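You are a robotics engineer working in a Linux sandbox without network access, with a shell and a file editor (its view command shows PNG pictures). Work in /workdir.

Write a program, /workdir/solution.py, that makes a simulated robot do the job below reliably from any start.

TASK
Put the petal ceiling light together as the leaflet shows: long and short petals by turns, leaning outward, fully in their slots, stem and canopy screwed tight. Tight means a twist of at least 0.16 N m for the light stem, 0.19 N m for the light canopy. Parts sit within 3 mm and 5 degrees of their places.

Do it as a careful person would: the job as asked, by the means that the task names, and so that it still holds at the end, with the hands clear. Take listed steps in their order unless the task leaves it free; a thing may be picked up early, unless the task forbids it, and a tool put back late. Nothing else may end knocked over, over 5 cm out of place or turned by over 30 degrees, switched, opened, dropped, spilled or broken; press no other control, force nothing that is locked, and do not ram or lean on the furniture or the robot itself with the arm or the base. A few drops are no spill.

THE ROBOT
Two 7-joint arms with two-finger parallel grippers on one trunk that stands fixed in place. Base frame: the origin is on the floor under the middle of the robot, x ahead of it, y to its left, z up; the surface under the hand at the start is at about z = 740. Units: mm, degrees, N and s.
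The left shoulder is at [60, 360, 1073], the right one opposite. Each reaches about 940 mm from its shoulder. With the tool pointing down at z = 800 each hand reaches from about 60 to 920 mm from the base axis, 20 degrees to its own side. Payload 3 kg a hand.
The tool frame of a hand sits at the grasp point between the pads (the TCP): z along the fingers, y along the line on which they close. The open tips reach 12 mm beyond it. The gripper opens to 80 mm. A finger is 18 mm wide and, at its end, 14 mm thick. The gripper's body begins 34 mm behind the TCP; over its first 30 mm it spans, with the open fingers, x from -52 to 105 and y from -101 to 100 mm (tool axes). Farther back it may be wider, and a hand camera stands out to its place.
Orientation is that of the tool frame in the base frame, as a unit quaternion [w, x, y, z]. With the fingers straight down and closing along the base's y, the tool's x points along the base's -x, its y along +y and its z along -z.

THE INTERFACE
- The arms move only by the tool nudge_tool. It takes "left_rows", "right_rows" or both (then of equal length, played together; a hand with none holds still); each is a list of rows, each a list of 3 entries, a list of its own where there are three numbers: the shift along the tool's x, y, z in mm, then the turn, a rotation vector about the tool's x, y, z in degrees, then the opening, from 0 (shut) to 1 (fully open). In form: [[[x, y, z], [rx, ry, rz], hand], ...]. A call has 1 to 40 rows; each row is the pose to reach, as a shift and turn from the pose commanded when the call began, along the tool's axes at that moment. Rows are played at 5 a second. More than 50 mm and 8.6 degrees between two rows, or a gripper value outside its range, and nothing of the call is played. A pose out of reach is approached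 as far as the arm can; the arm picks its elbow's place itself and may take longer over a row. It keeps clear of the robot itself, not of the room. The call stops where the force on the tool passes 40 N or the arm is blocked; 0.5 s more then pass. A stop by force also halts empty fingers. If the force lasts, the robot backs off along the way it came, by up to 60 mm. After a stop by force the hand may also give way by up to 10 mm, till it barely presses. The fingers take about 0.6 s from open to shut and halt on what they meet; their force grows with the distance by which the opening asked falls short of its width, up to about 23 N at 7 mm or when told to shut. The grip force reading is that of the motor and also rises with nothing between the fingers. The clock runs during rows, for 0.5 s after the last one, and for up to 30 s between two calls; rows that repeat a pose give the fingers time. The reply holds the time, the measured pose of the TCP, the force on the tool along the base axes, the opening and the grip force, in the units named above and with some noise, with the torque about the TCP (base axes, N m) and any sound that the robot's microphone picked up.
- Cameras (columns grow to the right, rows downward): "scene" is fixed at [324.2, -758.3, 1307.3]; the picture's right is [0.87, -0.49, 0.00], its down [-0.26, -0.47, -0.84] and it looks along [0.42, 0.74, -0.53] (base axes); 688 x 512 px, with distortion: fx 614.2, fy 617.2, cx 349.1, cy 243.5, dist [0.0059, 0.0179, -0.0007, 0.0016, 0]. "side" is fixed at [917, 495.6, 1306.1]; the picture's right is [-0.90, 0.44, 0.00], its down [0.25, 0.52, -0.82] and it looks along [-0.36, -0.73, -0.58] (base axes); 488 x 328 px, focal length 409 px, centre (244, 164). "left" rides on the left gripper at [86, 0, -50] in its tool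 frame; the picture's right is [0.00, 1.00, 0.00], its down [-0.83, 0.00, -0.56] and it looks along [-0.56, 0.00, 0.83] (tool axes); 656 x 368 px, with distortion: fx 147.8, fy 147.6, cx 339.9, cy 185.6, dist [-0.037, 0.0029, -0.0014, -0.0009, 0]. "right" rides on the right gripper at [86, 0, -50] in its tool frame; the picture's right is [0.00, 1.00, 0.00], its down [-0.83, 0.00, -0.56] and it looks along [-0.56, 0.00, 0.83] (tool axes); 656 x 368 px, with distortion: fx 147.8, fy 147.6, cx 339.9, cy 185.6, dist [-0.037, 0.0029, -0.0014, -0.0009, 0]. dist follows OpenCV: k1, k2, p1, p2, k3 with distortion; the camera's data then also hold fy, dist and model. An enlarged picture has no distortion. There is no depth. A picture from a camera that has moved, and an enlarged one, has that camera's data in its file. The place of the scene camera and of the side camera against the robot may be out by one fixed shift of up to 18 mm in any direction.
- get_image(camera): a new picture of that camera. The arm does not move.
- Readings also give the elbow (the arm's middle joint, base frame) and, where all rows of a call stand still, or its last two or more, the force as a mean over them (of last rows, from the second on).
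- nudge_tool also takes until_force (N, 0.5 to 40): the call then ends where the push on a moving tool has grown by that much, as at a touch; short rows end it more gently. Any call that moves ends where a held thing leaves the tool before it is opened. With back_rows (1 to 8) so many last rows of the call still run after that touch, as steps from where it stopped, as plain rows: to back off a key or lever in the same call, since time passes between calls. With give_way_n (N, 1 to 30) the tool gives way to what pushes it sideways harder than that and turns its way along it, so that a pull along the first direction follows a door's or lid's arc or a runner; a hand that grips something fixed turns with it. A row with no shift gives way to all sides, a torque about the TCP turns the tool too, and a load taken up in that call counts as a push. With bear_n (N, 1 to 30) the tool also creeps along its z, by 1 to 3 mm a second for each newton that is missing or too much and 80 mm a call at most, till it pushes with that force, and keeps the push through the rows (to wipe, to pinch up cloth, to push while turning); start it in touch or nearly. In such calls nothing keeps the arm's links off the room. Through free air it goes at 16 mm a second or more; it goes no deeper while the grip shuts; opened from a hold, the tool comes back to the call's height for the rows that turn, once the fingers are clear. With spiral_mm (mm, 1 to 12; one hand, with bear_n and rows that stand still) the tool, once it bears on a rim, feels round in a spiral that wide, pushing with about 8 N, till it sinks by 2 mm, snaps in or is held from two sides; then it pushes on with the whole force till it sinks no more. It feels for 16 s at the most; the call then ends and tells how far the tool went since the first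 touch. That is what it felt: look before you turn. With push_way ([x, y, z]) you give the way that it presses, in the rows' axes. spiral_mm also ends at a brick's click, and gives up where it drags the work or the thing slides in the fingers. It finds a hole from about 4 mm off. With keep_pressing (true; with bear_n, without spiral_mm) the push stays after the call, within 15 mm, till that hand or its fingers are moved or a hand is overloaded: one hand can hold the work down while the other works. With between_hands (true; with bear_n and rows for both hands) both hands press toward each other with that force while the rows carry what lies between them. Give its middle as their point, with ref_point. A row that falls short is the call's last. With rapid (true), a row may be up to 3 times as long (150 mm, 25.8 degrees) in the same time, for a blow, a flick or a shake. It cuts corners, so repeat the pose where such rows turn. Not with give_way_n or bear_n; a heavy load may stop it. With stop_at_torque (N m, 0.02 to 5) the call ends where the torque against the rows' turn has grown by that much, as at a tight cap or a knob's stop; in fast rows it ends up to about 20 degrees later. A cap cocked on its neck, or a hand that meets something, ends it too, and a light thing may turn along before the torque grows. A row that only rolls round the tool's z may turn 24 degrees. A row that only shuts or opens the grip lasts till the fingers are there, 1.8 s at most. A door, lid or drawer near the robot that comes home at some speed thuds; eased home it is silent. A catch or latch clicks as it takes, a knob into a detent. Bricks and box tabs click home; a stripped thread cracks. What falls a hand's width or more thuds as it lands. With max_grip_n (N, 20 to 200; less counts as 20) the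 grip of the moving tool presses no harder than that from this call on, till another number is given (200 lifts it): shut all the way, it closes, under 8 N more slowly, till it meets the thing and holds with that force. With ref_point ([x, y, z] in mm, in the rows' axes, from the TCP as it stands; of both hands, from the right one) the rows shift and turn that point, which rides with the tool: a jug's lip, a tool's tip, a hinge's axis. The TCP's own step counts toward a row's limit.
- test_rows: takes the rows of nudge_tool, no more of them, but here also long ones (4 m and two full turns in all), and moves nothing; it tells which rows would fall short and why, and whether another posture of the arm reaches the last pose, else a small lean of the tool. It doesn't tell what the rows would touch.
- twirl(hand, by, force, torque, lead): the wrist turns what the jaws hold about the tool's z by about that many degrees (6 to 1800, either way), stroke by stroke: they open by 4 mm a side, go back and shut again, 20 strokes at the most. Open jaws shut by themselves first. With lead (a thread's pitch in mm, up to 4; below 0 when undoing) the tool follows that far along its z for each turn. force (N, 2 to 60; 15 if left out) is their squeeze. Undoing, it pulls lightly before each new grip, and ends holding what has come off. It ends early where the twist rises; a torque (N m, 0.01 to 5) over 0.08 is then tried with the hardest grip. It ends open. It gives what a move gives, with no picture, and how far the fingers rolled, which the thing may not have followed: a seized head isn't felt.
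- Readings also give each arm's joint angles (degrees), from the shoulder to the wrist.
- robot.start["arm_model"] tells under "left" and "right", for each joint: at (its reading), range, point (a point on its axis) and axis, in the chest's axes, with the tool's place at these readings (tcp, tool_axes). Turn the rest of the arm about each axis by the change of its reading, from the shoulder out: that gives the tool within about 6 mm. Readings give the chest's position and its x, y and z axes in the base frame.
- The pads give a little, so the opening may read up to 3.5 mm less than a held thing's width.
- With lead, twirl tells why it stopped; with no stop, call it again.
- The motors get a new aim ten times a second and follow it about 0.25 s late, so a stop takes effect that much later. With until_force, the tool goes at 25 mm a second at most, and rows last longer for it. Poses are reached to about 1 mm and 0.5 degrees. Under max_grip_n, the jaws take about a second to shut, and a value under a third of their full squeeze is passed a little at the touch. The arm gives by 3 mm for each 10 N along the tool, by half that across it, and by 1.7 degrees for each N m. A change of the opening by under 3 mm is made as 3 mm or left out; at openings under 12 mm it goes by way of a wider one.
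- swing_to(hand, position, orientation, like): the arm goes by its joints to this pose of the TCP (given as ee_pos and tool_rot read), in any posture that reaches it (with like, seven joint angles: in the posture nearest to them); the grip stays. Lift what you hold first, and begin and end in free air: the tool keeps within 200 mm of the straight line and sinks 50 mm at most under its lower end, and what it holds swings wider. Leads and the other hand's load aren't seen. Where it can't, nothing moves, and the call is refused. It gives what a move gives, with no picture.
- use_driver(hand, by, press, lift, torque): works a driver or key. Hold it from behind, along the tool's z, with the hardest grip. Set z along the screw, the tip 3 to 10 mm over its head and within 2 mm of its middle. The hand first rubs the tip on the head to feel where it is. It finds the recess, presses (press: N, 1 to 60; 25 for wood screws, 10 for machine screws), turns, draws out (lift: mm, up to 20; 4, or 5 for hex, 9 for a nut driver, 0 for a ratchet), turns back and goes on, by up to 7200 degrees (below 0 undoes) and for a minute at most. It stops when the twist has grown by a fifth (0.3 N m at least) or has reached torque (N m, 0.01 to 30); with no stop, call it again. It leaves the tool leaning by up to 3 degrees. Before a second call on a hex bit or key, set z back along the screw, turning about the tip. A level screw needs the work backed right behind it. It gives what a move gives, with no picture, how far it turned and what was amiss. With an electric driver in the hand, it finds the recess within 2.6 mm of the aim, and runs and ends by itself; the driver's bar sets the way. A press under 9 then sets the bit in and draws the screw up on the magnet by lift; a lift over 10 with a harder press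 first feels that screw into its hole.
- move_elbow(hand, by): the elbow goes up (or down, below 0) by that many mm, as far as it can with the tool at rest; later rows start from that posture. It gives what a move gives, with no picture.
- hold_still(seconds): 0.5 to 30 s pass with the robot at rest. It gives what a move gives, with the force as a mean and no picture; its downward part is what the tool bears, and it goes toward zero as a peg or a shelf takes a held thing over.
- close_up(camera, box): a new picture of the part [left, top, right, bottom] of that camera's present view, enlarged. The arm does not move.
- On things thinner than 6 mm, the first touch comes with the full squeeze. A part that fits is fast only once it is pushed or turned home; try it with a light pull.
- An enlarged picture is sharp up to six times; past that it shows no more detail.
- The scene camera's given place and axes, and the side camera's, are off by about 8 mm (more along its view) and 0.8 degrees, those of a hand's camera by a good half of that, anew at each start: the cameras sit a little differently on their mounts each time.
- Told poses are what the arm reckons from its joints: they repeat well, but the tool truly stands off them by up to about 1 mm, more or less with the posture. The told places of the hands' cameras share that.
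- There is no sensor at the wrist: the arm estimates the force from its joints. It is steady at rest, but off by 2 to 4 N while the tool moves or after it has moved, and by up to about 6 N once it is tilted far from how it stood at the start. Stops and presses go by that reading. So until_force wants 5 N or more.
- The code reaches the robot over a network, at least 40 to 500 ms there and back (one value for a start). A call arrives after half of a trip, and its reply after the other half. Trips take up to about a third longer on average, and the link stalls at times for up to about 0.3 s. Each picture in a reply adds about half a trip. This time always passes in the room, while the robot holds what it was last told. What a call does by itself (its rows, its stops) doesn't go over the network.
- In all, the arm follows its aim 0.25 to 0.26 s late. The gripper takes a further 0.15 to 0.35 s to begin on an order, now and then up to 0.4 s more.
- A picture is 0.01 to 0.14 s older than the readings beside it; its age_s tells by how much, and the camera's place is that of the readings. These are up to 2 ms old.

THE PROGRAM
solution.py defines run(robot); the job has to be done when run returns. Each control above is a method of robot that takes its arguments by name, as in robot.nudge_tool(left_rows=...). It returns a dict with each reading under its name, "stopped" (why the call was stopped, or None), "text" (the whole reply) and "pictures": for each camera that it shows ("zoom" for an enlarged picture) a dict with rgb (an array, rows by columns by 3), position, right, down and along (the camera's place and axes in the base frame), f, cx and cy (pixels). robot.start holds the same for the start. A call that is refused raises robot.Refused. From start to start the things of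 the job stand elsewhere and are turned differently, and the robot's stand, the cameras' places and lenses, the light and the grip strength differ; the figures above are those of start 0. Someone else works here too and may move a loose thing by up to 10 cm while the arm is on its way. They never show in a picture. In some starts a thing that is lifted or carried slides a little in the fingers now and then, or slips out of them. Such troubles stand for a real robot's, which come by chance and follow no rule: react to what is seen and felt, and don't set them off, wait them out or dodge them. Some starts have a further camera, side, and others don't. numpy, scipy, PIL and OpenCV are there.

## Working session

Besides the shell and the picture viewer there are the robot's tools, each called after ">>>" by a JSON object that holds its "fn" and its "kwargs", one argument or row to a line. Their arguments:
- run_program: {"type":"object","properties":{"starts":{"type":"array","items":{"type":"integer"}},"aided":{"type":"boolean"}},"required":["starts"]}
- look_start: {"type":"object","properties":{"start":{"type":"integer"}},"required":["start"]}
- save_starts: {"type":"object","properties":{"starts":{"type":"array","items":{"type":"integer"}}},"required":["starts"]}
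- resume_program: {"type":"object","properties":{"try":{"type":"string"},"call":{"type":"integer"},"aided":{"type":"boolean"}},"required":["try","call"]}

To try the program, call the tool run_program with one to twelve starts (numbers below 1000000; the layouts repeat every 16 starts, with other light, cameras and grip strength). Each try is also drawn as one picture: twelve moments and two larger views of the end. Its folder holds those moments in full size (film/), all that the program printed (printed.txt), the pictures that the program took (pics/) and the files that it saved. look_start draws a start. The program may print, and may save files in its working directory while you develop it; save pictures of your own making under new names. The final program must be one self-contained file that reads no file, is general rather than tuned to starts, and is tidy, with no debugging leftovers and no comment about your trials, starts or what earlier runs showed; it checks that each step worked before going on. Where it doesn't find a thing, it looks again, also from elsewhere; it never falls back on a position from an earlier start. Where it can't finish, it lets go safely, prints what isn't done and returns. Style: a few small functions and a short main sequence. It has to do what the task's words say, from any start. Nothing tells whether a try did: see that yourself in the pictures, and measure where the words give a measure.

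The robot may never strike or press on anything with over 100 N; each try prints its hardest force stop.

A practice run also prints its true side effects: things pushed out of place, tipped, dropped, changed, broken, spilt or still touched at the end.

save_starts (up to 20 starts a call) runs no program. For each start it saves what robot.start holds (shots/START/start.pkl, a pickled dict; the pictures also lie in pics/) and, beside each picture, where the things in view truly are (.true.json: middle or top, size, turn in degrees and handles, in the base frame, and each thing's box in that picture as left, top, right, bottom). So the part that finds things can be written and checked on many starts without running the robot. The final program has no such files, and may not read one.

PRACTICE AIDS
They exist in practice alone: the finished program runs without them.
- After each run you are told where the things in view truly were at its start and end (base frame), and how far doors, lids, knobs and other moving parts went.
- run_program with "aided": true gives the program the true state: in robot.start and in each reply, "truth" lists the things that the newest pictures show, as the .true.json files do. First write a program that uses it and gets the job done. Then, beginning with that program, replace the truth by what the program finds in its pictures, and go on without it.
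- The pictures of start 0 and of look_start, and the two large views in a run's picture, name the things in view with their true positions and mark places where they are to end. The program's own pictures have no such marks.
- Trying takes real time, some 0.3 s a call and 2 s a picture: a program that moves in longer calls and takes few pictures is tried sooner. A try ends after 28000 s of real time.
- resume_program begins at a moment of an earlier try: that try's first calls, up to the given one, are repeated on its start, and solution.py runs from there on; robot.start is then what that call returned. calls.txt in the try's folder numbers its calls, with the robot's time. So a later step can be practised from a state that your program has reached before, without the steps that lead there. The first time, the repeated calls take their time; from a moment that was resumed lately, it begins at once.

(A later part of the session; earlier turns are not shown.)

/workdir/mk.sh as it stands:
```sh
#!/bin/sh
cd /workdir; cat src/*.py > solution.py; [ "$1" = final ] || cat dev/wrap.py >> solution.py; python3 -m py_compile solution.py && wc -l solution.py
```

```bash
cd /workdir && ./mk.sh final && awk 'length>120' solution.py | wc -l && grep -c "pickle\|_wrap\|open(" solution.py; cp solution.py final_v7.py; rm -rf src_v7; cp -r src src_v7; diff final_v6.py solution.py; md5sum solution.py
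```

```text
2304 solution.py
0
0
1848c1848
<     for along in (1, 2, 2.5, 3, 3.5, 4, 5, 5.5, 6, 6.4, 6.8):
---
>     for along in (0.3, 0.65, 1, 1.5, 2, 2.5, 3, 3.5, 4, 5, 5.5, 6, 6.4, 6.8):
1969c1969
<                 after = after if after < HOPELESS - 0.3 else prospects[n, k] + 10
---
>                 after = after if after < HOPELESS - 0.3 else HOPELESS + 10 + 6 * (prospects[n, k] - HOPELESS)
9265701f746d5a31ba4e2415d89491a8  solution.py
```

>>> {"fn": "run_program", "kwargs": {
  "starts": [20006,30010,40015,50005,60007,70012,80001,90003]
}}

```text
start 20006: the program ran to its end; ended at 3186 s after 1418 calls; force stops 1, the hardest at 43 N; side effects: none; picture: runs/044_start20006/film.png
truly, at the start (base frame, mm): ceiling light hub middle [361.0, -302.0, 772.0], turned -71.0 degrees; long brass petal middle [472.0, -326.0, 753.0], turned -107.0 degrees; long brass petal middle [515.0, -266.0, 813.0], turned -75.0 degrees; long brass petal middle [575.0, -251.0, 813.0], turned -75.0 degrees; long brass petal middle [635.0, -432.0, 746.0], turned -50.0 degrees; long brass petal middle [695.0, -220.0, 813.0], turned -75.0 degrees; short copper petal middle [735.0, 119.0, 797.0], turned 93.0 degrees; short copper petal middle [673.0, 115.0, 797.0], turned 93.0 degrees; short copper petal middle [611.0, 111.0, 797.0], turned 93.0 degrees; short copper petal middle [549.0, 108.0, 797.0], turned 93.0 degrees; short copper petal middle [547.0, -37.0, 746.0], turned -24.0 degrees; opal light ring middle [690.0, -14.0, 755.0], turned 144.0 degrees; light stem middle [785.0, -102.0, 817.0], turned 91.0 degrees; light canopy middle [797.0, -175.0, 766.0], turned -174.0 degrees; copper petal block middle [611.0, 114.0, 751.0], turned 93.0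 degrees; miniature lamp middle [635.0, 275.0, 757.0], turned -94.0 degrees
truly, at the end (base frame, mm): ceiling light hub middle [361.0, -301.0, 772.0], turned -89.0 degrees; long brass petal middle [317.0, -363.0, 818.0], turned -125.0 degrees; long brass petal middle [433.0, -277.0, 818.0], turned 19.0 degrees; long brass petal middle [360.0, -225.0, 818.0], turned 91.0 degrees; long brass petal middle [288.0, -279.0, 818.0], turned 163.0 degrees; long brass petal middle [406.0, -362.0, 818.0], turned -53.0 degrees; short copper petal middle [362.0, -367.0, 801.0], turned -89.0 degrees; short copper petal middle [399.0, -247.0, 801.0], turned 55.0 degrees; short copper petal middle [321.0, -248.0, 801.0], turned 127.0 degrees; short copper petal middle [298.0, -322.0, 801.0], turned -161.0 degrees; short copper petal middle [424.0, -321.0, 801.0], turned -17.0 degrees; opal light ring middle [361.0, -301.0, 781.0], turned 119.0 degrees; light stem middle [361.0, -301.0, 865.0], turned 25.0 degrees; light canopy middle [361.0, -301.0, 944.0], turned -177.0 degrees; miniature orange cushion middle [555.0, 450.0, 753.0], turned -92.0 degrees

start 30010: the program ran to its end; ended at 3053 s after 1209 calls; force stops 0; side effects: none; picture: runs/044_start30010/film.png
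truly, at the start (base frame, mm): ceiling light hub middle [592.0, -42.0, 772.0], turned -127.0 degrees; long brass petal middle [441.0, -98.0, 746.0], turned -101.0 degrees; long brass petal middle [656.0, -281.0, 813.0], turned -91.0 degrees; long brass petal middle [718.0, -282.0, 813.0], turned -91.0 degrees; long brass petal middle [780.0, -283.0, 813.0], turned -91.0 degrees; long brass petal middle [842.0, -285.0, 813.0], turned -91.0 degrees; short copper petal middle [937.0, 260.0, 752.0], turned -159.0 degrees; short copper petal middle [781.0, 211.0, 773.0], turned 73.0 degrees; short copper petal middle [653.0, 140.0, 748.0], turned 171.0 degrees; short copper petal middle [638.0, 220.0, 797.0], turned 91.0 degrees; short copper petal middle [581.0, 122.0, 746.0], turned -134.0 degrees; opal light ring middle [719.0, -72.0, 755.0], turned 148.0 degrees; light stem middle [826.0, -64.0, 817.0], turned 94.0 degrees; light canopy middle [831.0, -144.0, 766.0], turned 94.0 degrees; brass petal block middle [718.0, -274.0, 751.0], turned -91.0 degrees; miniature lamp middle [685.0, 325.0, 757.0], turned -94.0 degrees
truly, at the end (base frame, mm): ceiling light hub middle [592.0, -40.0, 772.0], turned -140.0 degrees; long brass petal middle [527.0, 0.0, 818.0], turned 148.0 degrees; long brass petal middle [620.0, -111.0, 818.0], turned -68.0 degrees; long brass petal middle [610.0, 34.0, 818.0], turned 76.0 degrees; long brass petal middle [668.0, -35.0, 818.0], turned 4.0 degrees; long brass petal middle [533.0, -89.0, 818.0], turned -140.0 degrees; short copper petal middle [567.0, 21.0, 801.0], turned 112.0 degrees; short copper petal middle [647.0, -76.0, 801.0], turned -32.0 degrees; short copper petal middle [643.0, 2.0, 801.0], turned 40.0 degrees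; short copper petal middle [526.0, -45.0, 801.0], turned -176.0 degrees; short copper petal middle [576.0, -104.0, 801.0], turned -104.0 degrees; opal light ring middle [591.0, -40.0, 781.0], turned -140.0 degrees; light stem middle [592.0, -40.0, 865.0], turned -85.0 degrees; light canopy middle [592.0, -40.0, 944.0], turned -129.0 degrees

start 40015: the program ran to its end; ended at 2755 s after 1300 calls; force stops 0; side effects: none; picture: runs/044_start40015/film.png
truly, at the start (base frame, mm): ceiling light hub middle [677.0, 34.0, 772.0], turned 15.0 degrees; long brass petal middle [515.0, -334.0, 748.0], turned -141.0 degrees; long brass petal middle [521.0, -268.0, 813.0], turned -82.0 degrees; long brass petal middle [518.0, -206.0, 753.0], turned 64.0 degrees; long brass petal middle [644.0, -252.0, 813.0], turned -82.0 degrees; long brass petal middle [705.0, -243.0, 813.0], turned -82.0 degrees; short copper petal middle [809.0, 172.0, 797.0], turned 90.0 degrees; short copper petal middle [747.0, 172.0, 797.0], turned 90.0 degrees; short copper petal middle [685.0, 172.0, 797.0], turned 90.0 degrees; short copper petal middle [623.0, 172.0, 797.0], turned 90.0 degrees; short copper petal middle [450.0, 12.0, 746.0], turned -119.0 degrees; opal light ring middle [538.0, 286.0, 755.0], turned -135.0 degrees; light stem middle [791.0, -30.0, 817.0], turned 89.0 degrees; light canopy middle [766.0, -100.0, 766.0], turned -125.0 degrees; miniature lamp middle [635.0, 325.0, 757.0], turned -94.0 degrees; copper petal block middle [685.0, 175.0, 751.0], turned 90.0 degrees
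truly, at the end (base frame, mm): ceiling light hub middle [678.0, 35.0, 772.0], turned 5.0 degrees; long brass petal middle [735.0, 86.0, 818.0], turned 41.0 degrees; long brass petal middle [602.0, 28.0, 818.0], turned -175.0 degrees; long brass petal middle [743.0, -4.0, 818.0], turned -31.0 degrees; long brass petal middle [661.0, -39.0, 818.0], turned -103.0 degrees; long brass petal middle [648.0, 105.0, 818.0], turned 113.0 degrees; short copper petal middle [744.0, 41.0, 801.0], turned 5.0 degrees; short copper petal middle [693.0, 100.0, 801.0], turned 77.0 degrees; short copper petal middle [628.0, -8.0, 801.0], turned -139.0 degrees; short copper petal middle [621.0, 69.0, 801.0], turned 149.0 degrees; short copper petal middle [703.0, -25.0, 801.0], turned -67.0 degrees; opal light ring middle [677.0, 35.0, 781.0], turned -76.0 degrees; light stem middle [678.0, 35.0, 865.0], turned -173.0 degrees; light canopy middle [678.0, 35.0, 944.0], turned -101.0 degrees; miniature orange cushion middle [555.0, 500.0, 753.0], turned -92.0 degrees; miniature yellow cushion middle [565.0, 425.0, 753.0], turned -91.0 degrees

start 50005: the program ran to its end; ended at 2543 s after 1109 calls; force stops 0; side effects: none; picture: runs/044_start50005/film.png
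truly, at the start (base frame, mm): ceiling light hub middle [669.0, -119.0, 772.0], turned -101.0 degrees; long brass petal middle [480.0, -263.0, 751.0], turned 99.0 degrees; long brass petal middle [563.0, -327.0, 753.0], turned -149.0 degrees; long brass petal middle [676.0, -289.0, 813.0], turned -95.0 degrees; long brass petal middle [738.0, -295.0, 813.0], turned -95.0 degrees; long brass petal middle [799.0, -301.0, 813.0], turned -95.0 degrees; short copper petal middle [882.0, 159.0, 748.0], turned 96.0 degrees; short copper petal middle [747.0, 122.0, 797.0], turned 90.0 degrees; short copper petal middle [685.0, 122.0, 797.0], turned 90.0 degrees; short copper petal middle [606.0, 238.0, 746.0], turned -158.0 degrees; short copper petal middle [458.0, 115.0, 746.0], turned -169.0 degrees; opal light ring middle [484.0, -60.0, 755.0], turned -134.0 degrees; light stem middle [790.0, -80.0, 817.0], turned 90.0 degrees; light canopy middle [780.0, -146.0, 766.0], turned -11.0 degrees; miniature plant middle [705.0, 265.0, 764.0], turned -83.0 degrees; miniature lamp middle [635.0, 275.0, 757.0], turned -94.0 degrees
truly, at the end (base frame, mm): ceiling light hub middle [667.0, -119.0, 772.0], turned -115.0 degrees; long brass petal middle [743.0, -129.0, 818.0], turned -7.0 degrees; long brass petal middle [700.0, -50.0, 818.0], turned 65.0 degrees; long brass petal middle [600.0, -156.0, 818.0], turned -151.0 degrees; long brass petal middle [612.0, -67.0, 818.0], turned 137.0 degrees; long brass petal middle [681.0, -194.0, 818.0], turned -79.0 degrees; short copper petal middle [725.0, -87.0, 801.0], turned 29.0 degrees; short copper petal middle [602.0, -111.0, 801.0], turned 173.0 degrees; short copper petal middle [656.0, -54.0, 801.0], turned 101.0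 degrees; short copper petal middle [716.0, -164.0, 801.0], turned -43.0 degrees; short copper petal middle [639.0, -179.0, 801.0], turned -115.0 degrees; opal light ring middle [668.0, -119.0, 781.0], turned -137.0 degrees; light stem middle [667.0, -119.0, 865.0], turned 49.0 degrees; light canopy middle [667.0, -119.0, 944.0], turned 109.0 degrees; miniature orange cushion middle [555.0, 450.0, 753.0], turned -92.0 degrees

start 60007: the program ran to its end; ended at 2543 s after 1183 calls; force stops 0; side effects: none; picture: runs/044_start60007/film.png
truly, at the start (base frame, mm): ceiling light hub middle [589.0, 21.0, 772.0], turned -85.0 degrees; long brass petal middle [492.0, -227.0, 748.0], turned -114.0 degrees; long brass petal middle [550.0, -121.0, 748.0], turned 69.0 degrees; long brass petal middle [719.0, -71.0, 748.0], turned 170.0 degrees; long brass petal middle [747.0, -192.0, 813.0], turned -90.0 degrees; long brass petal middle [809.0, -192.0, 813.0], turned -90.0 degrees; short copper petal middle [864.0, 274.0, 747.0], turned 82.0 degrees; short copper petal middle [722.0, 301.0, 748.0], turned 14.0 degrees; short copper petal middle [621.0, 131.0, 746.0], turned 0.0 degrees; short copper petal middle [580.0, 223.0, 773.0], turned 87.0 degrees; short copper petal middle [419.0, 266.0, 746.0], turned -103.0 degrees; opal light ring middle [728.0, 79.0, 755.0], turned 171.0 degrees; light stem middle [790.0, 20.0, 817.0], turned 90.0 degrees; light canopy middle [790.0, -60.0, 766.0], turned 90.0 degrees; miniature lamp middle [635.0, 375.0, 757.0], turned -94.0 degrees; miniature plant middle [705.0, 365.0, 764.0], turned -83.0 degrees
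truly, at the end (base frame, mm): ceiling light hub middle [589.0, 19.0, 772.0], turned -98.0 degrees; long brass petal middle [665.0, 33.0, 818.0], turned 10.0 degrees; long brass petal middle [537.0, -36.0, 818.0], turned -134.0 degrees; long brass petal middle [626.0, -48.0, 818.0], turned -62.0 degrees; long brass petal middle [521.0, 52.0, 818.0], turned 154.0 degrees; long brass petal middle [600.0, 95.0, 818.0], turned 82.0 degrees; short copper petal middle [559.0, 77.0, 801.0], turned 118.0 degrees; short copper petal middle [649.0, -9.0, 801.0], turned -26.0 degrees; short copper petal middle [580.0, -46.0, 801.0], turned -98.0 degrees; short copper petal middle [635.0, 67.0, 801.0], turned 46.0 degrees; short copper petal middle [524.0, 8.0, 801.0], turned -170.0 degrees; opal light ring middle [589.0, 19.0, 781.0], turned 76.0 degrees; light stem middle [589.0, 19.0, 865.0], turned -154.0 degrees; light canopy middle [589.0, 19.0, 944.0], turned -106.0 degrees; miniature orange cushion middle [555.0, 550.0, 753.0], turned -92.0 degrees; miniature yellow cushion middle [565.0, 475.0, 753.0], turned -91.0 degrees

start 70012: the program ran to its end; ended at 3842 s after 1625 calls; force stops 0; side effects: none; picture: runs/044_start70012/film.png
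truly, at the start (base frame, mm): ceiling light hub middle [672.0, 61.0, 772.0], turned 17.0 degrees; long brass petal middle [548.0, -285.0, 746.0], turned 145.0 degrees; long brass petal middle [619.0, -128.0, 764.0], turned -142.0 degrees; long brass petal middle [655.0, -204.0, 813.0], turned -93.0 degrees; long brass petal middle [716.0, -207.0, 813.0], turned -93.0 degrees; long brass petal middle [778.0, -211.0, 813.0], turned -93.0 degrees; short copper petal middle [846.0, 314.0, 746.0], turned 165.0 degrees; short copper petal middle [745.0, 342.0, 748.0], turned 142.0 degrees; short copper petal middle [691.0, 165.0, 748.0], turned -139.0 degrees; short copper petal middle [451.0, 77.0, 746.0], turned -36.0 degrees; short copper petal middle [519.0, 193.0, 748.0], turned 133.0 degrees; opal light ring middle [790.0, 100.0, 763.0], turned 90.0 degrees; light stem middle [790.0, 20.0, 817.0], turned 90.0 degrees; light canopy middle [790.0, -60.0, 766.0], turned 90.0 degrees; miniature lamp middle [635.0, 375.0, 757.0], turned -94.0 degrees; brass petal block middle [655.0, -196.0, 751.0], turned -93.0 degrees
truly, at the end (base frame, mm): ceiling light hub middle [673.0, 57.0, 772.0], turned 2.0 degrees; long brass petal middle [733.0, 104.0, 818.0], turned 38.0 degrees; long brass petal middle [737.0, 15.0, 818.0], turned -34.0 degrees; long brass petal middle [597.0, 54.0, 818.0], turned -178.0 degrees; long brass petal middle [647.0, 129.0, 818.0], turned 110.0 degrees; long brass petal middle [653.0, -16.0, 818.0], turned -106.0 degrees; short copper petal middle [696.0, -5.0, 801.0], turned -70.0 degrees; short copper petal middle [692.0, 121.0, 801.0], turned 74.0 degrees; short copper petal middle [739.0, 59.0, 801.0], turned 2.0 degrees; short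 copper petal middle [622.0, 16.0, 801.0], turned -142.0 degrees; short copper petal middle [618.0, 94.0, 801.0], turned 146.0 degrees; opal light ring middle [674.0, 57.0, 781.0], turned -9.0 degrees; light stem middle [673.0, 57.0, 865.0], turned -47.0 degrees; light canopy middle [673.0, 57.0, 944.0], turned -151.0 degrees; miniature orange cushion middle [555.0, 550.0, 753.0], turned -92.0 degrees; miniature yellow cushion middle [565.0, 475.0, 753.0], turned -91.0 degrees

start 80001: the program ran to its end; ended at 2496 s after 1002 calls; force stops 0; side effects: none; picture: runs/044_start80001/film.png
truly, at the start (base frame, mm): ceiling light hub middle [597.0, -24.0, 772.0], turned -98.0 degrees; long brass petal middle [519.0, -331.0, 746.0], turned 97.0 degrees; long brass petal middle [674.0, -198.0, 767.0], turned -171.0 degrees; long brass petal middle [735.0, -292.0, 813.0], turned -90.0 degrees; long brass petal middle [797.0, -292.0, 813.0], turned -90.0 degrees; long brass petal middle [782.0, -442.0, 746.0], turned 56.0 degrees; short copper petal middle [803.0, 180.0, 797.0], turned 98.0 degrees; short copper petal middle [742.0, 171.0, 797.0], turned 98.0 degrees; short copper petal middle [681.0, 162.0, 797.0], turned 98.0 degrees; short copper petal middle [740.0, 42.0, 748.0], turned 120.0 degrees; short copper petal middle [552.0, 163.0, 773.0], turned -54.0 degrees; opal light ring middle [733.0, -103.0, 755.0], turned -4.0 degrees; light stem middle [840.0, -80.0, 817.0], turned 90.0 degrees; light canopy middle [840.0, -160.0, 766.0], turned 90.0 degrees; miniature lamp middle [685.0, 275.0, 757.0], turned -94.0 degrees; copper petal block middle [680.0, 164.0, 751.0], turned 98.0 degrees
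truly, at the end (base frame, mm): ceiling light hub middle [596.0, -27.0, 772.0], turned -111.0 degrees; long brass petal middle [673.0, -30.0, 818.0], turned -3.0 degrees; long brass petal middle [537.0, 21.0, 818.0], turned 141.0 degrees; long brass petal middle [533.0, -69.0, 818.0], turned -147.0 degrees; long brass petal middle [623.0, 44.0, 818.0], turned 69.0 degrees; long brass petal middle [617.0, -100.0, 818.0], turned -75.0 degrees; short copper petal middle [648.0, -68.0, 801.0], turned -39.0 degrees; short copper petal middle [573.0, -88.0, 801.0], turned -111.0 degrees; short copper petal middle [531.0, -24.0, 801.0], turned 177.0 degrees; short copper petal middle [651.0, 10.0, 801.0], turned 33.0 degrees; short copper petal middle [579.0, 37.0, 801.0], turned 105.0 degrees; opal light ring middle [596.0, -26.0, 781.0], turned -52.0 degrees; light stem middle [596.0, -27.0, 865.0], turned 80.0 degrees; light canopy middle [596.0, -27.0, 944.0], turned 76.0 degrees

start 90003: the program ran to its end; ended at 2693 s after 1100 calls; force stops 0; side effects: none; picture: runs/044_start90003/film.png
truly, at the start (base frame, mm): ceiling light hub middle [688.0, -16.0, 772.0], turned -91.0 degrees; long brass petal middle [548.0, -193.0, 746.0], turned 83.0 degrees; long brass petal middle [668.0, -166.0, 746.0], turned 10.0 degrees; long brass petal middle [711.0, -274.0, 813.0], turned -88.0 degrees; long brass petal middle [773.0, -271.0, 813.0], turned -88.0 degrees; long brass petal middle [835.0, -269.0, 813.0], turned -88.0 degrees; short copper petal middle [807.0, 230.0, 773.0], turned -120.0 degrees; short copper petal middle [735.0, 75.0, 748.0], turned -36.0 degrees; short copper petal middle [717.0, 216.0, 797.0], turned 84.0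 degrees; short copper petal middle [655.0, 222.0, 797.0], turned 84.0 degrees; short copper petal middle [591.0, 283.0, 751.0], turned 52.0 degrees; opal light ring middle [575.0, 44.0, 755.0], turned 65.0 degrees; light stem middle [840.0, -30.0, 817.0], turned 90.0 degrees; light canopy middle [821.0, -122.0, 766.0], turned -135.0 degrees; miniature lamp middle [685.0, 325.0, 757.0], turned -94.0 degrees; copper petal block middle [717.0, 218.0, 751.0], turned 84.0 degrees
truly, at the end (base frame, mm): ceiling light hub middle [690.0, -14.0, 772.0], turned -100.0 degrees; long brass petal middle [678.0, -89.0, 818.0], turned -100.0 degrees; long brass petal middle [745.0, 39.0, 818.0], turned 44.0 degrees; long brass petal middle [657.0, 54.0, 818.0], turned 116.0 degrees; long brass petal middle [615.0, -24.0, 818.0], turned -172.0 degrees; long brass petal middle [758.0, -49.0, 818.0], turned -28.0 degrees; short copper petal middle [756.0, -4.0, 801.0], turned 8.0 degrees; short copper petal middle [719.0, -73.0, 801.0], turned -64.0 degrees; short copper petal middle [632.0, 17.0, 801.0], turned 152.0 degrees; short copper petal middle [643.0, -60.0, 801.0], turned -136.0 degrees; short copper petal middle [702.0, 51.0, 801.0], turned 80.0 degrees; opal light ring middle [690.0, -14.0, 781.0], turned -19.0 degrees; light stem middle [690.0, -14.0, 865.0], turned -106.0 degrees; light canopy middle [690.0, -14.0, 944.0], turned 47.0 degrees
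```

```bash
cd /workdir && md5sum solution.py final_v7.py && ls -d runs/04[4-9]* && wc -c runs/044_*/printed.txt | tail -9
```

```text
9265701f746d5a31ba4e2415d89491a8  solution.py
9265701f746d5a31ba4e2415d89491a8  final_v7.py
runs/044_start20006
runs/044_start30010
runs/044_start40015
runs/044_start50005
runs/044_start60007
runs/044_start70012
runs/044_start80001
runs/044_start90003
0 runs/044_start20006/printed.txt
0 runs/044_start30010/printed.txt
0 runs/044_start40015/printed.txt
0 runs/044_start50005/printed.txt
0 runs/044_start60007/printed.txt
0 runs/044_start70012/printed.txt
0 runs/044_start80001/printed.txt
0 runs/044_start90003/printed.txt
0 total
```

```bash
cd /workdir; md5sum solution.py final_v7.py; wc -l solution.py; python3 -c "import ast;ast.parse(open('solution.py').read());print('ok')"; grep -n "open(\|pickle\|truth" solution.py | head; ls -d runs/* 2>/dev/null | tail -5; ls | head -80
```

```text
9265701f746d5a31ba4e2415d89491a8  solution.py
9265701f746d5a31ba4e2415d89491a8  final_v7.py
2304 solution.py
ok
runs/044_start50005
runs/044_start60007
runs/044_start70012
runs/044_start80001
runs/044_start90003
__pycache__
b.sh
data
dev
ev.sh
final_v6.py
final_v7.py
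lg.sh
log.txt
mk.sh
mont.py
o
pics
runs
shots
solution.py
src
src_v1
src_v2
src_v3
src_v4
src_v5
src_v6
src_v7
st
start0
tr.py
v
```

>>> {"fn": "run_program", "kwargs": {
  "starts": [100008,110000]
}}

```text
start 100008: the program ran to its end; ended at 2010 s after 884 calls; force stops 0; side effects: none; picture: runs/045_start100008/film.png
truly, at the start (base frame, mm): ceiling light hub middle [578.0, -37.0, 772.0], turned -71.0 degrees; long brass petal middle [595.0, -326.0, 747.0], turned -145.0 degrees; long brass petal middle [570.0, -274.0, 813.0], turned -84.0 degrees; long brass petal middle [631.0, -267.0, 813.0], turned -84.0 degrees; long brass petal middle [799.0, -411.0, 746.0], turned -12.0 degrees; long brass petal middle [755.0, -254.0, 813.0], turned -84.0 degrees; short copper petal middle [809.0, 172.0, 797.0], turned 90.0 degrees; short copper petal middle [675.0, 64.0, 746.0], turned 31.0 degrees; short copper petal middle [685.0, 172.0, 797.0], turned 90.0 degrees; short copper petal middle [623.0, 172.0, 797.0], turned 90.0 degrees; short copper petal middle [453.0, 136.0, 746.0], turned -93.0 degrees; opal light ring middle [696.0, -101.0, 755.0], turned 12.0 degrees; light stem middle [790.0, -30.0, 817.0], turned 90.0 degrees; light canopy middle [790.0, -110.0, 766.0], turned 90.0 degrees; brass petal block middle [630.0, -260.0, 751.0], turned -84.0 degrees; miniature lamp middle [635.0, 325.0, 757.0], turned -94.0 degrees
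truly, at the end (base frame, mm): ceiling light hub middle [578.0, -33.0, 772.0], turned -85.0 degrees; long brass petal middle [504.0, -15.0, 818.0], turned 167.0 degrees; long brass petal middle [572.0, 43.0, 818.0], turned 95.0 degrees; long brass petal middle [629.0, -90.0, 818.0], turned -49.0 degrees; long brass petal middle [648.0, -3.0, 818.0], turned 23.0 degrees; long brass petal middle [539.0, -98.0, 818.0], turned -121.0 degrees; short copper petal middle [535.0, 17.0, 801.0], turned 131.0 degrees; short copper petal middle [584.0, -98.0, 801.0], turned -85.0 degrees; short copper petal middle [518.0, -59.0, 801.0], turned -157.0 degrees; short copper petal middle [612.0, 24.0, 801.0], turned 59.0 degrees; short copper petal middle [642.0, -48.0, 801.0], turned -13.0 degrees; opal light ring middle [578.0, -32.0, 781.0], turned -166.0 degrees; light stem middle [578.0, -33.0, 865.0], turned 113.0 degrees; light canopy middle [578.0, -33.0, 944.0], turned 67.0 degrees; miniature orange cushion middle [555.0, 500.0, 753.0], turned -92.0 degrees; miniature yellow cushion middle [565.0, 425.0, 753.0], turned -91.0 degrees

start 110000: the program ran to its end; ended at 2262 s after 1127 calls; force stops 0; side effects: none; picture: runs/045_start110000/film.png
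truly, at the start (base frame, mm): ceiling light hub middle [644.0, -115.0, 772.0], turned 76.0 degrees; long brass petal middle [551.0, -275.0, 746.0], turned -162.0 degrees; long brass petal middle [579.0, -434.0, 813.0], turned -83.0 degrees; long brass petal middle [721.0, -270.0, 746.0], turned 125.0 degrees; long brass petal middle [702.0, -419.0, 813.0], turned -83.0 degrees; long brass petal middle [763.0, -412.0, 813.0], turned -83.0 degrees; short copper petal middle [798.0, 116.0, 751.0], turned 39.0 degrees; short copper petal middle [747.0, 22.0, 797.0], turned 90.0 degrees; short copper petal middle [702.0, 172.0, 746.0], turned -155.0 degrees; short copper petal middle [655.0, 120.0, 746.0], turned 151.0 degrees; short copper petal middle [503.0, -10.0, 746.0], turned -78.0 degrees; opal light ring middle [482.0, -194.0, 755.0], turned 76.0 degrees; light stem middle [790.0, -180.0, 817.0], turned 90.0 degrees; light canopy middle [790.0, -260.0, 766.0], turned 90.0 degrees; miniature lamp middle [635.0, 175.0, 757.0], turned -94.0 degrees; miniature yellow cushion middle [565.0, 275.0, 753.0], turned -91.0 degrees
truly, at the end (base frame, mm): ceiling light hub middle [642.0, -113.0, 772.0], turned 61.0 degrees; long brass petal middle [567.0, -98.0, 818.0], turned 169.0 degrees; long brass petal middle [711.0, -81.0, 818.0], turned 25.0 degrees; long brass petal middle [604.0, -179.0, 818.0], turned -119.0 degrees; long brass petal middle [633.0, -37.0, 818.0], turned 97.0 degrees; long brass petal middle [693.0, -169.0, 818.0], turned -47.0 degrees; short copper petal middle [707.0, -126.0, 801.0], turned -11.0 degrees; short copper petal middle [675.0, -56.0, 801.0], turned 61.0 degrees; short copper petal middle [582.0, -140.0, 801.0], turned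 -155.0 degrees; short copper petal middle [650.0, -179.0, 801.0], turned -83.0 degrees; short copper petal middle [597.0, -65.0, 801.0], turned 133.0 degrees; opal light ring middle [642.0, -113.0, 781.0], turned 3.0 degrees; light stem middle [642.0, -113.0, 865.0], turned 67.0 degrees; light canopy middle [642.0, -113.0, 944.0], turned 50.0 degrees
```

```bash
cd /workdir; md5sum solution.py; for d in runs/045_*; do echo "== $d"; cat $d/printed.txt; done
```

```text
9265701f746d5a31ba4e2415d89491a8  solution.py
== runs/045_start100008
== runs/045_start110000
```

View /workdir/runs/045_start100008/film.png

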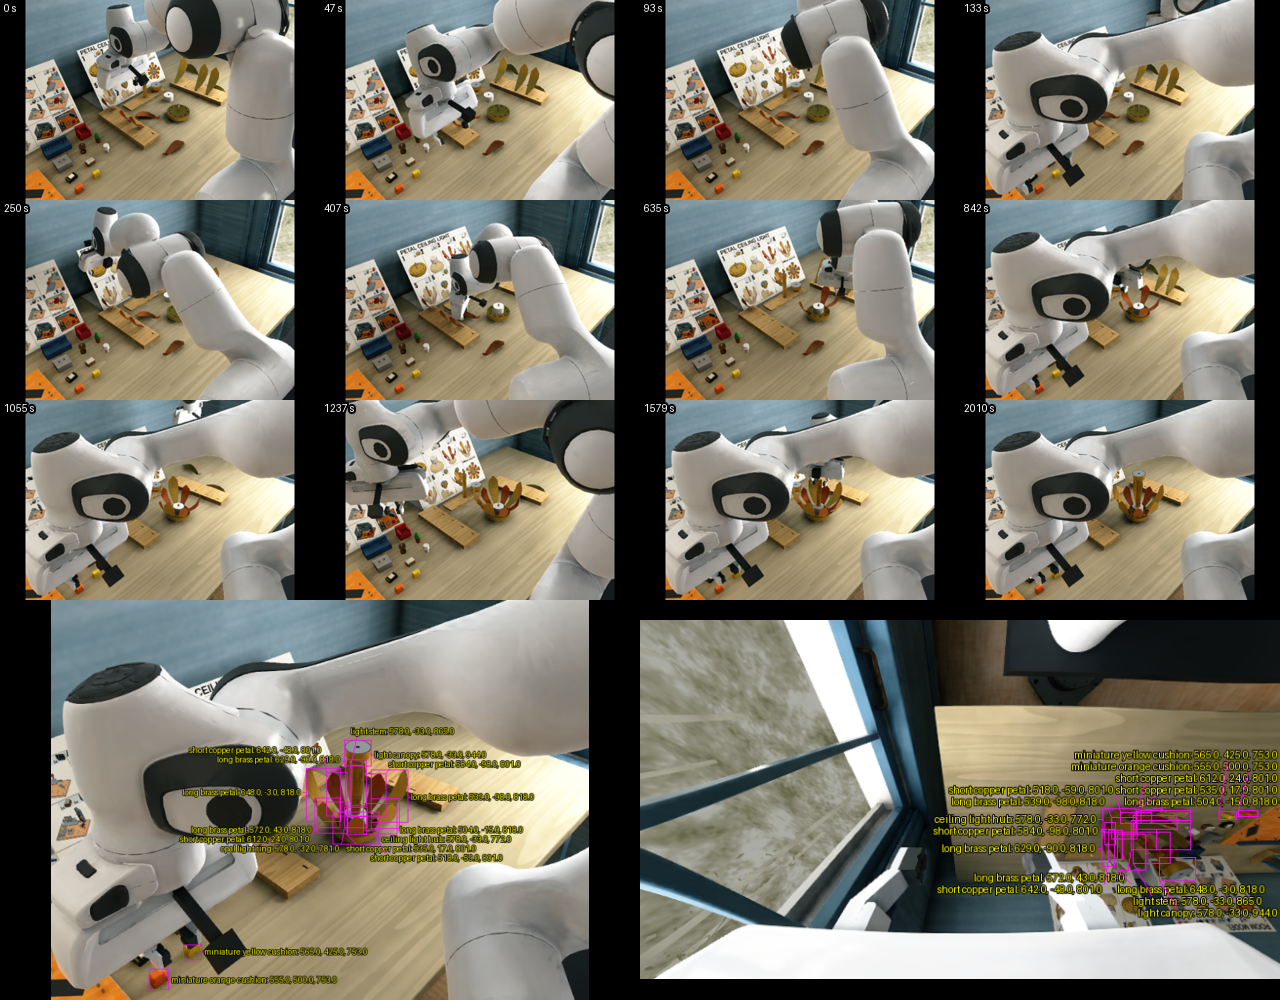

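View /workdir/runs/045_start110000/film.png

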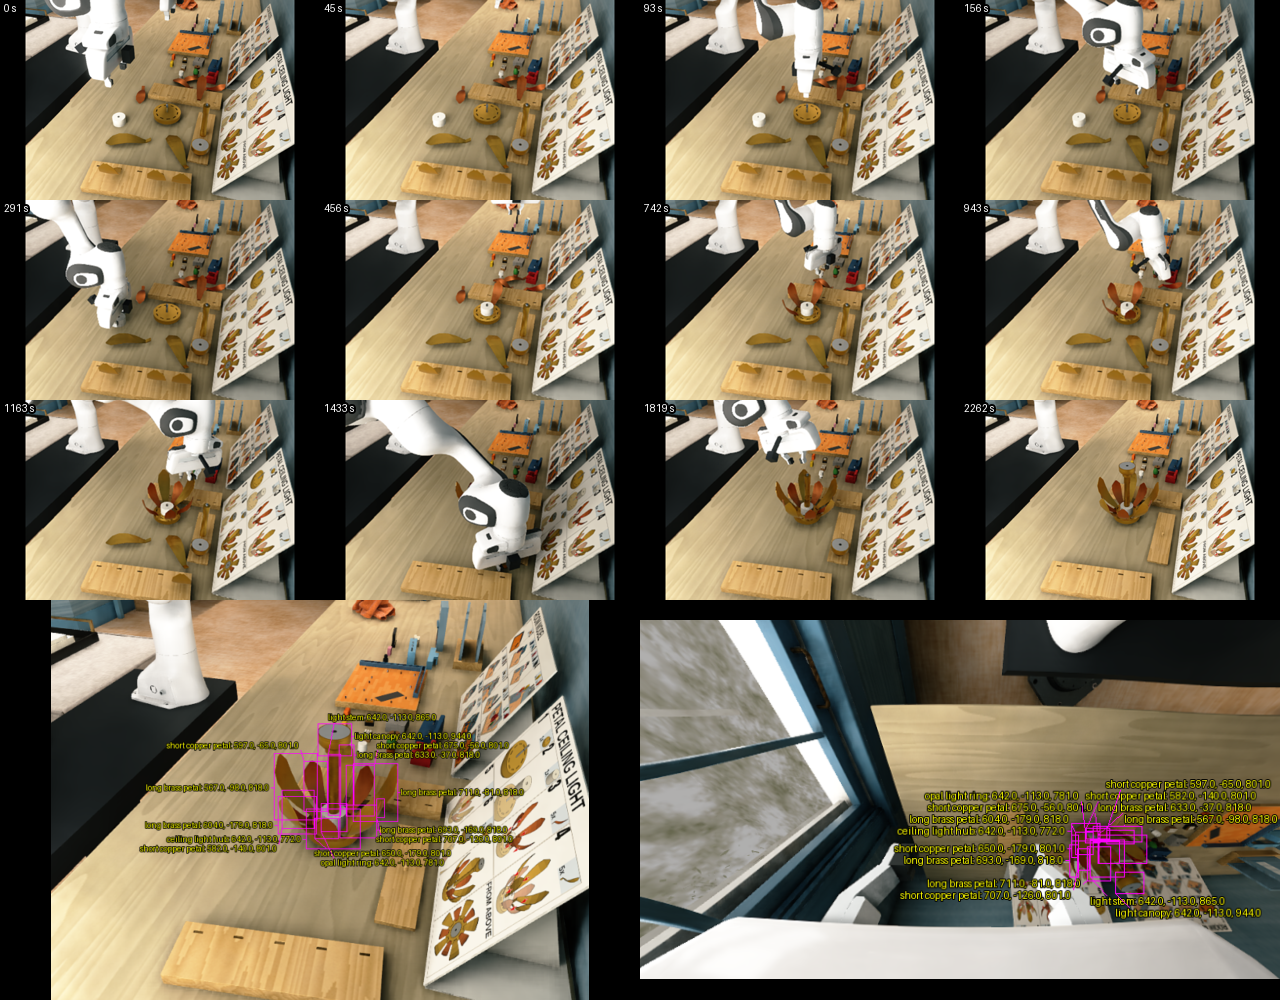

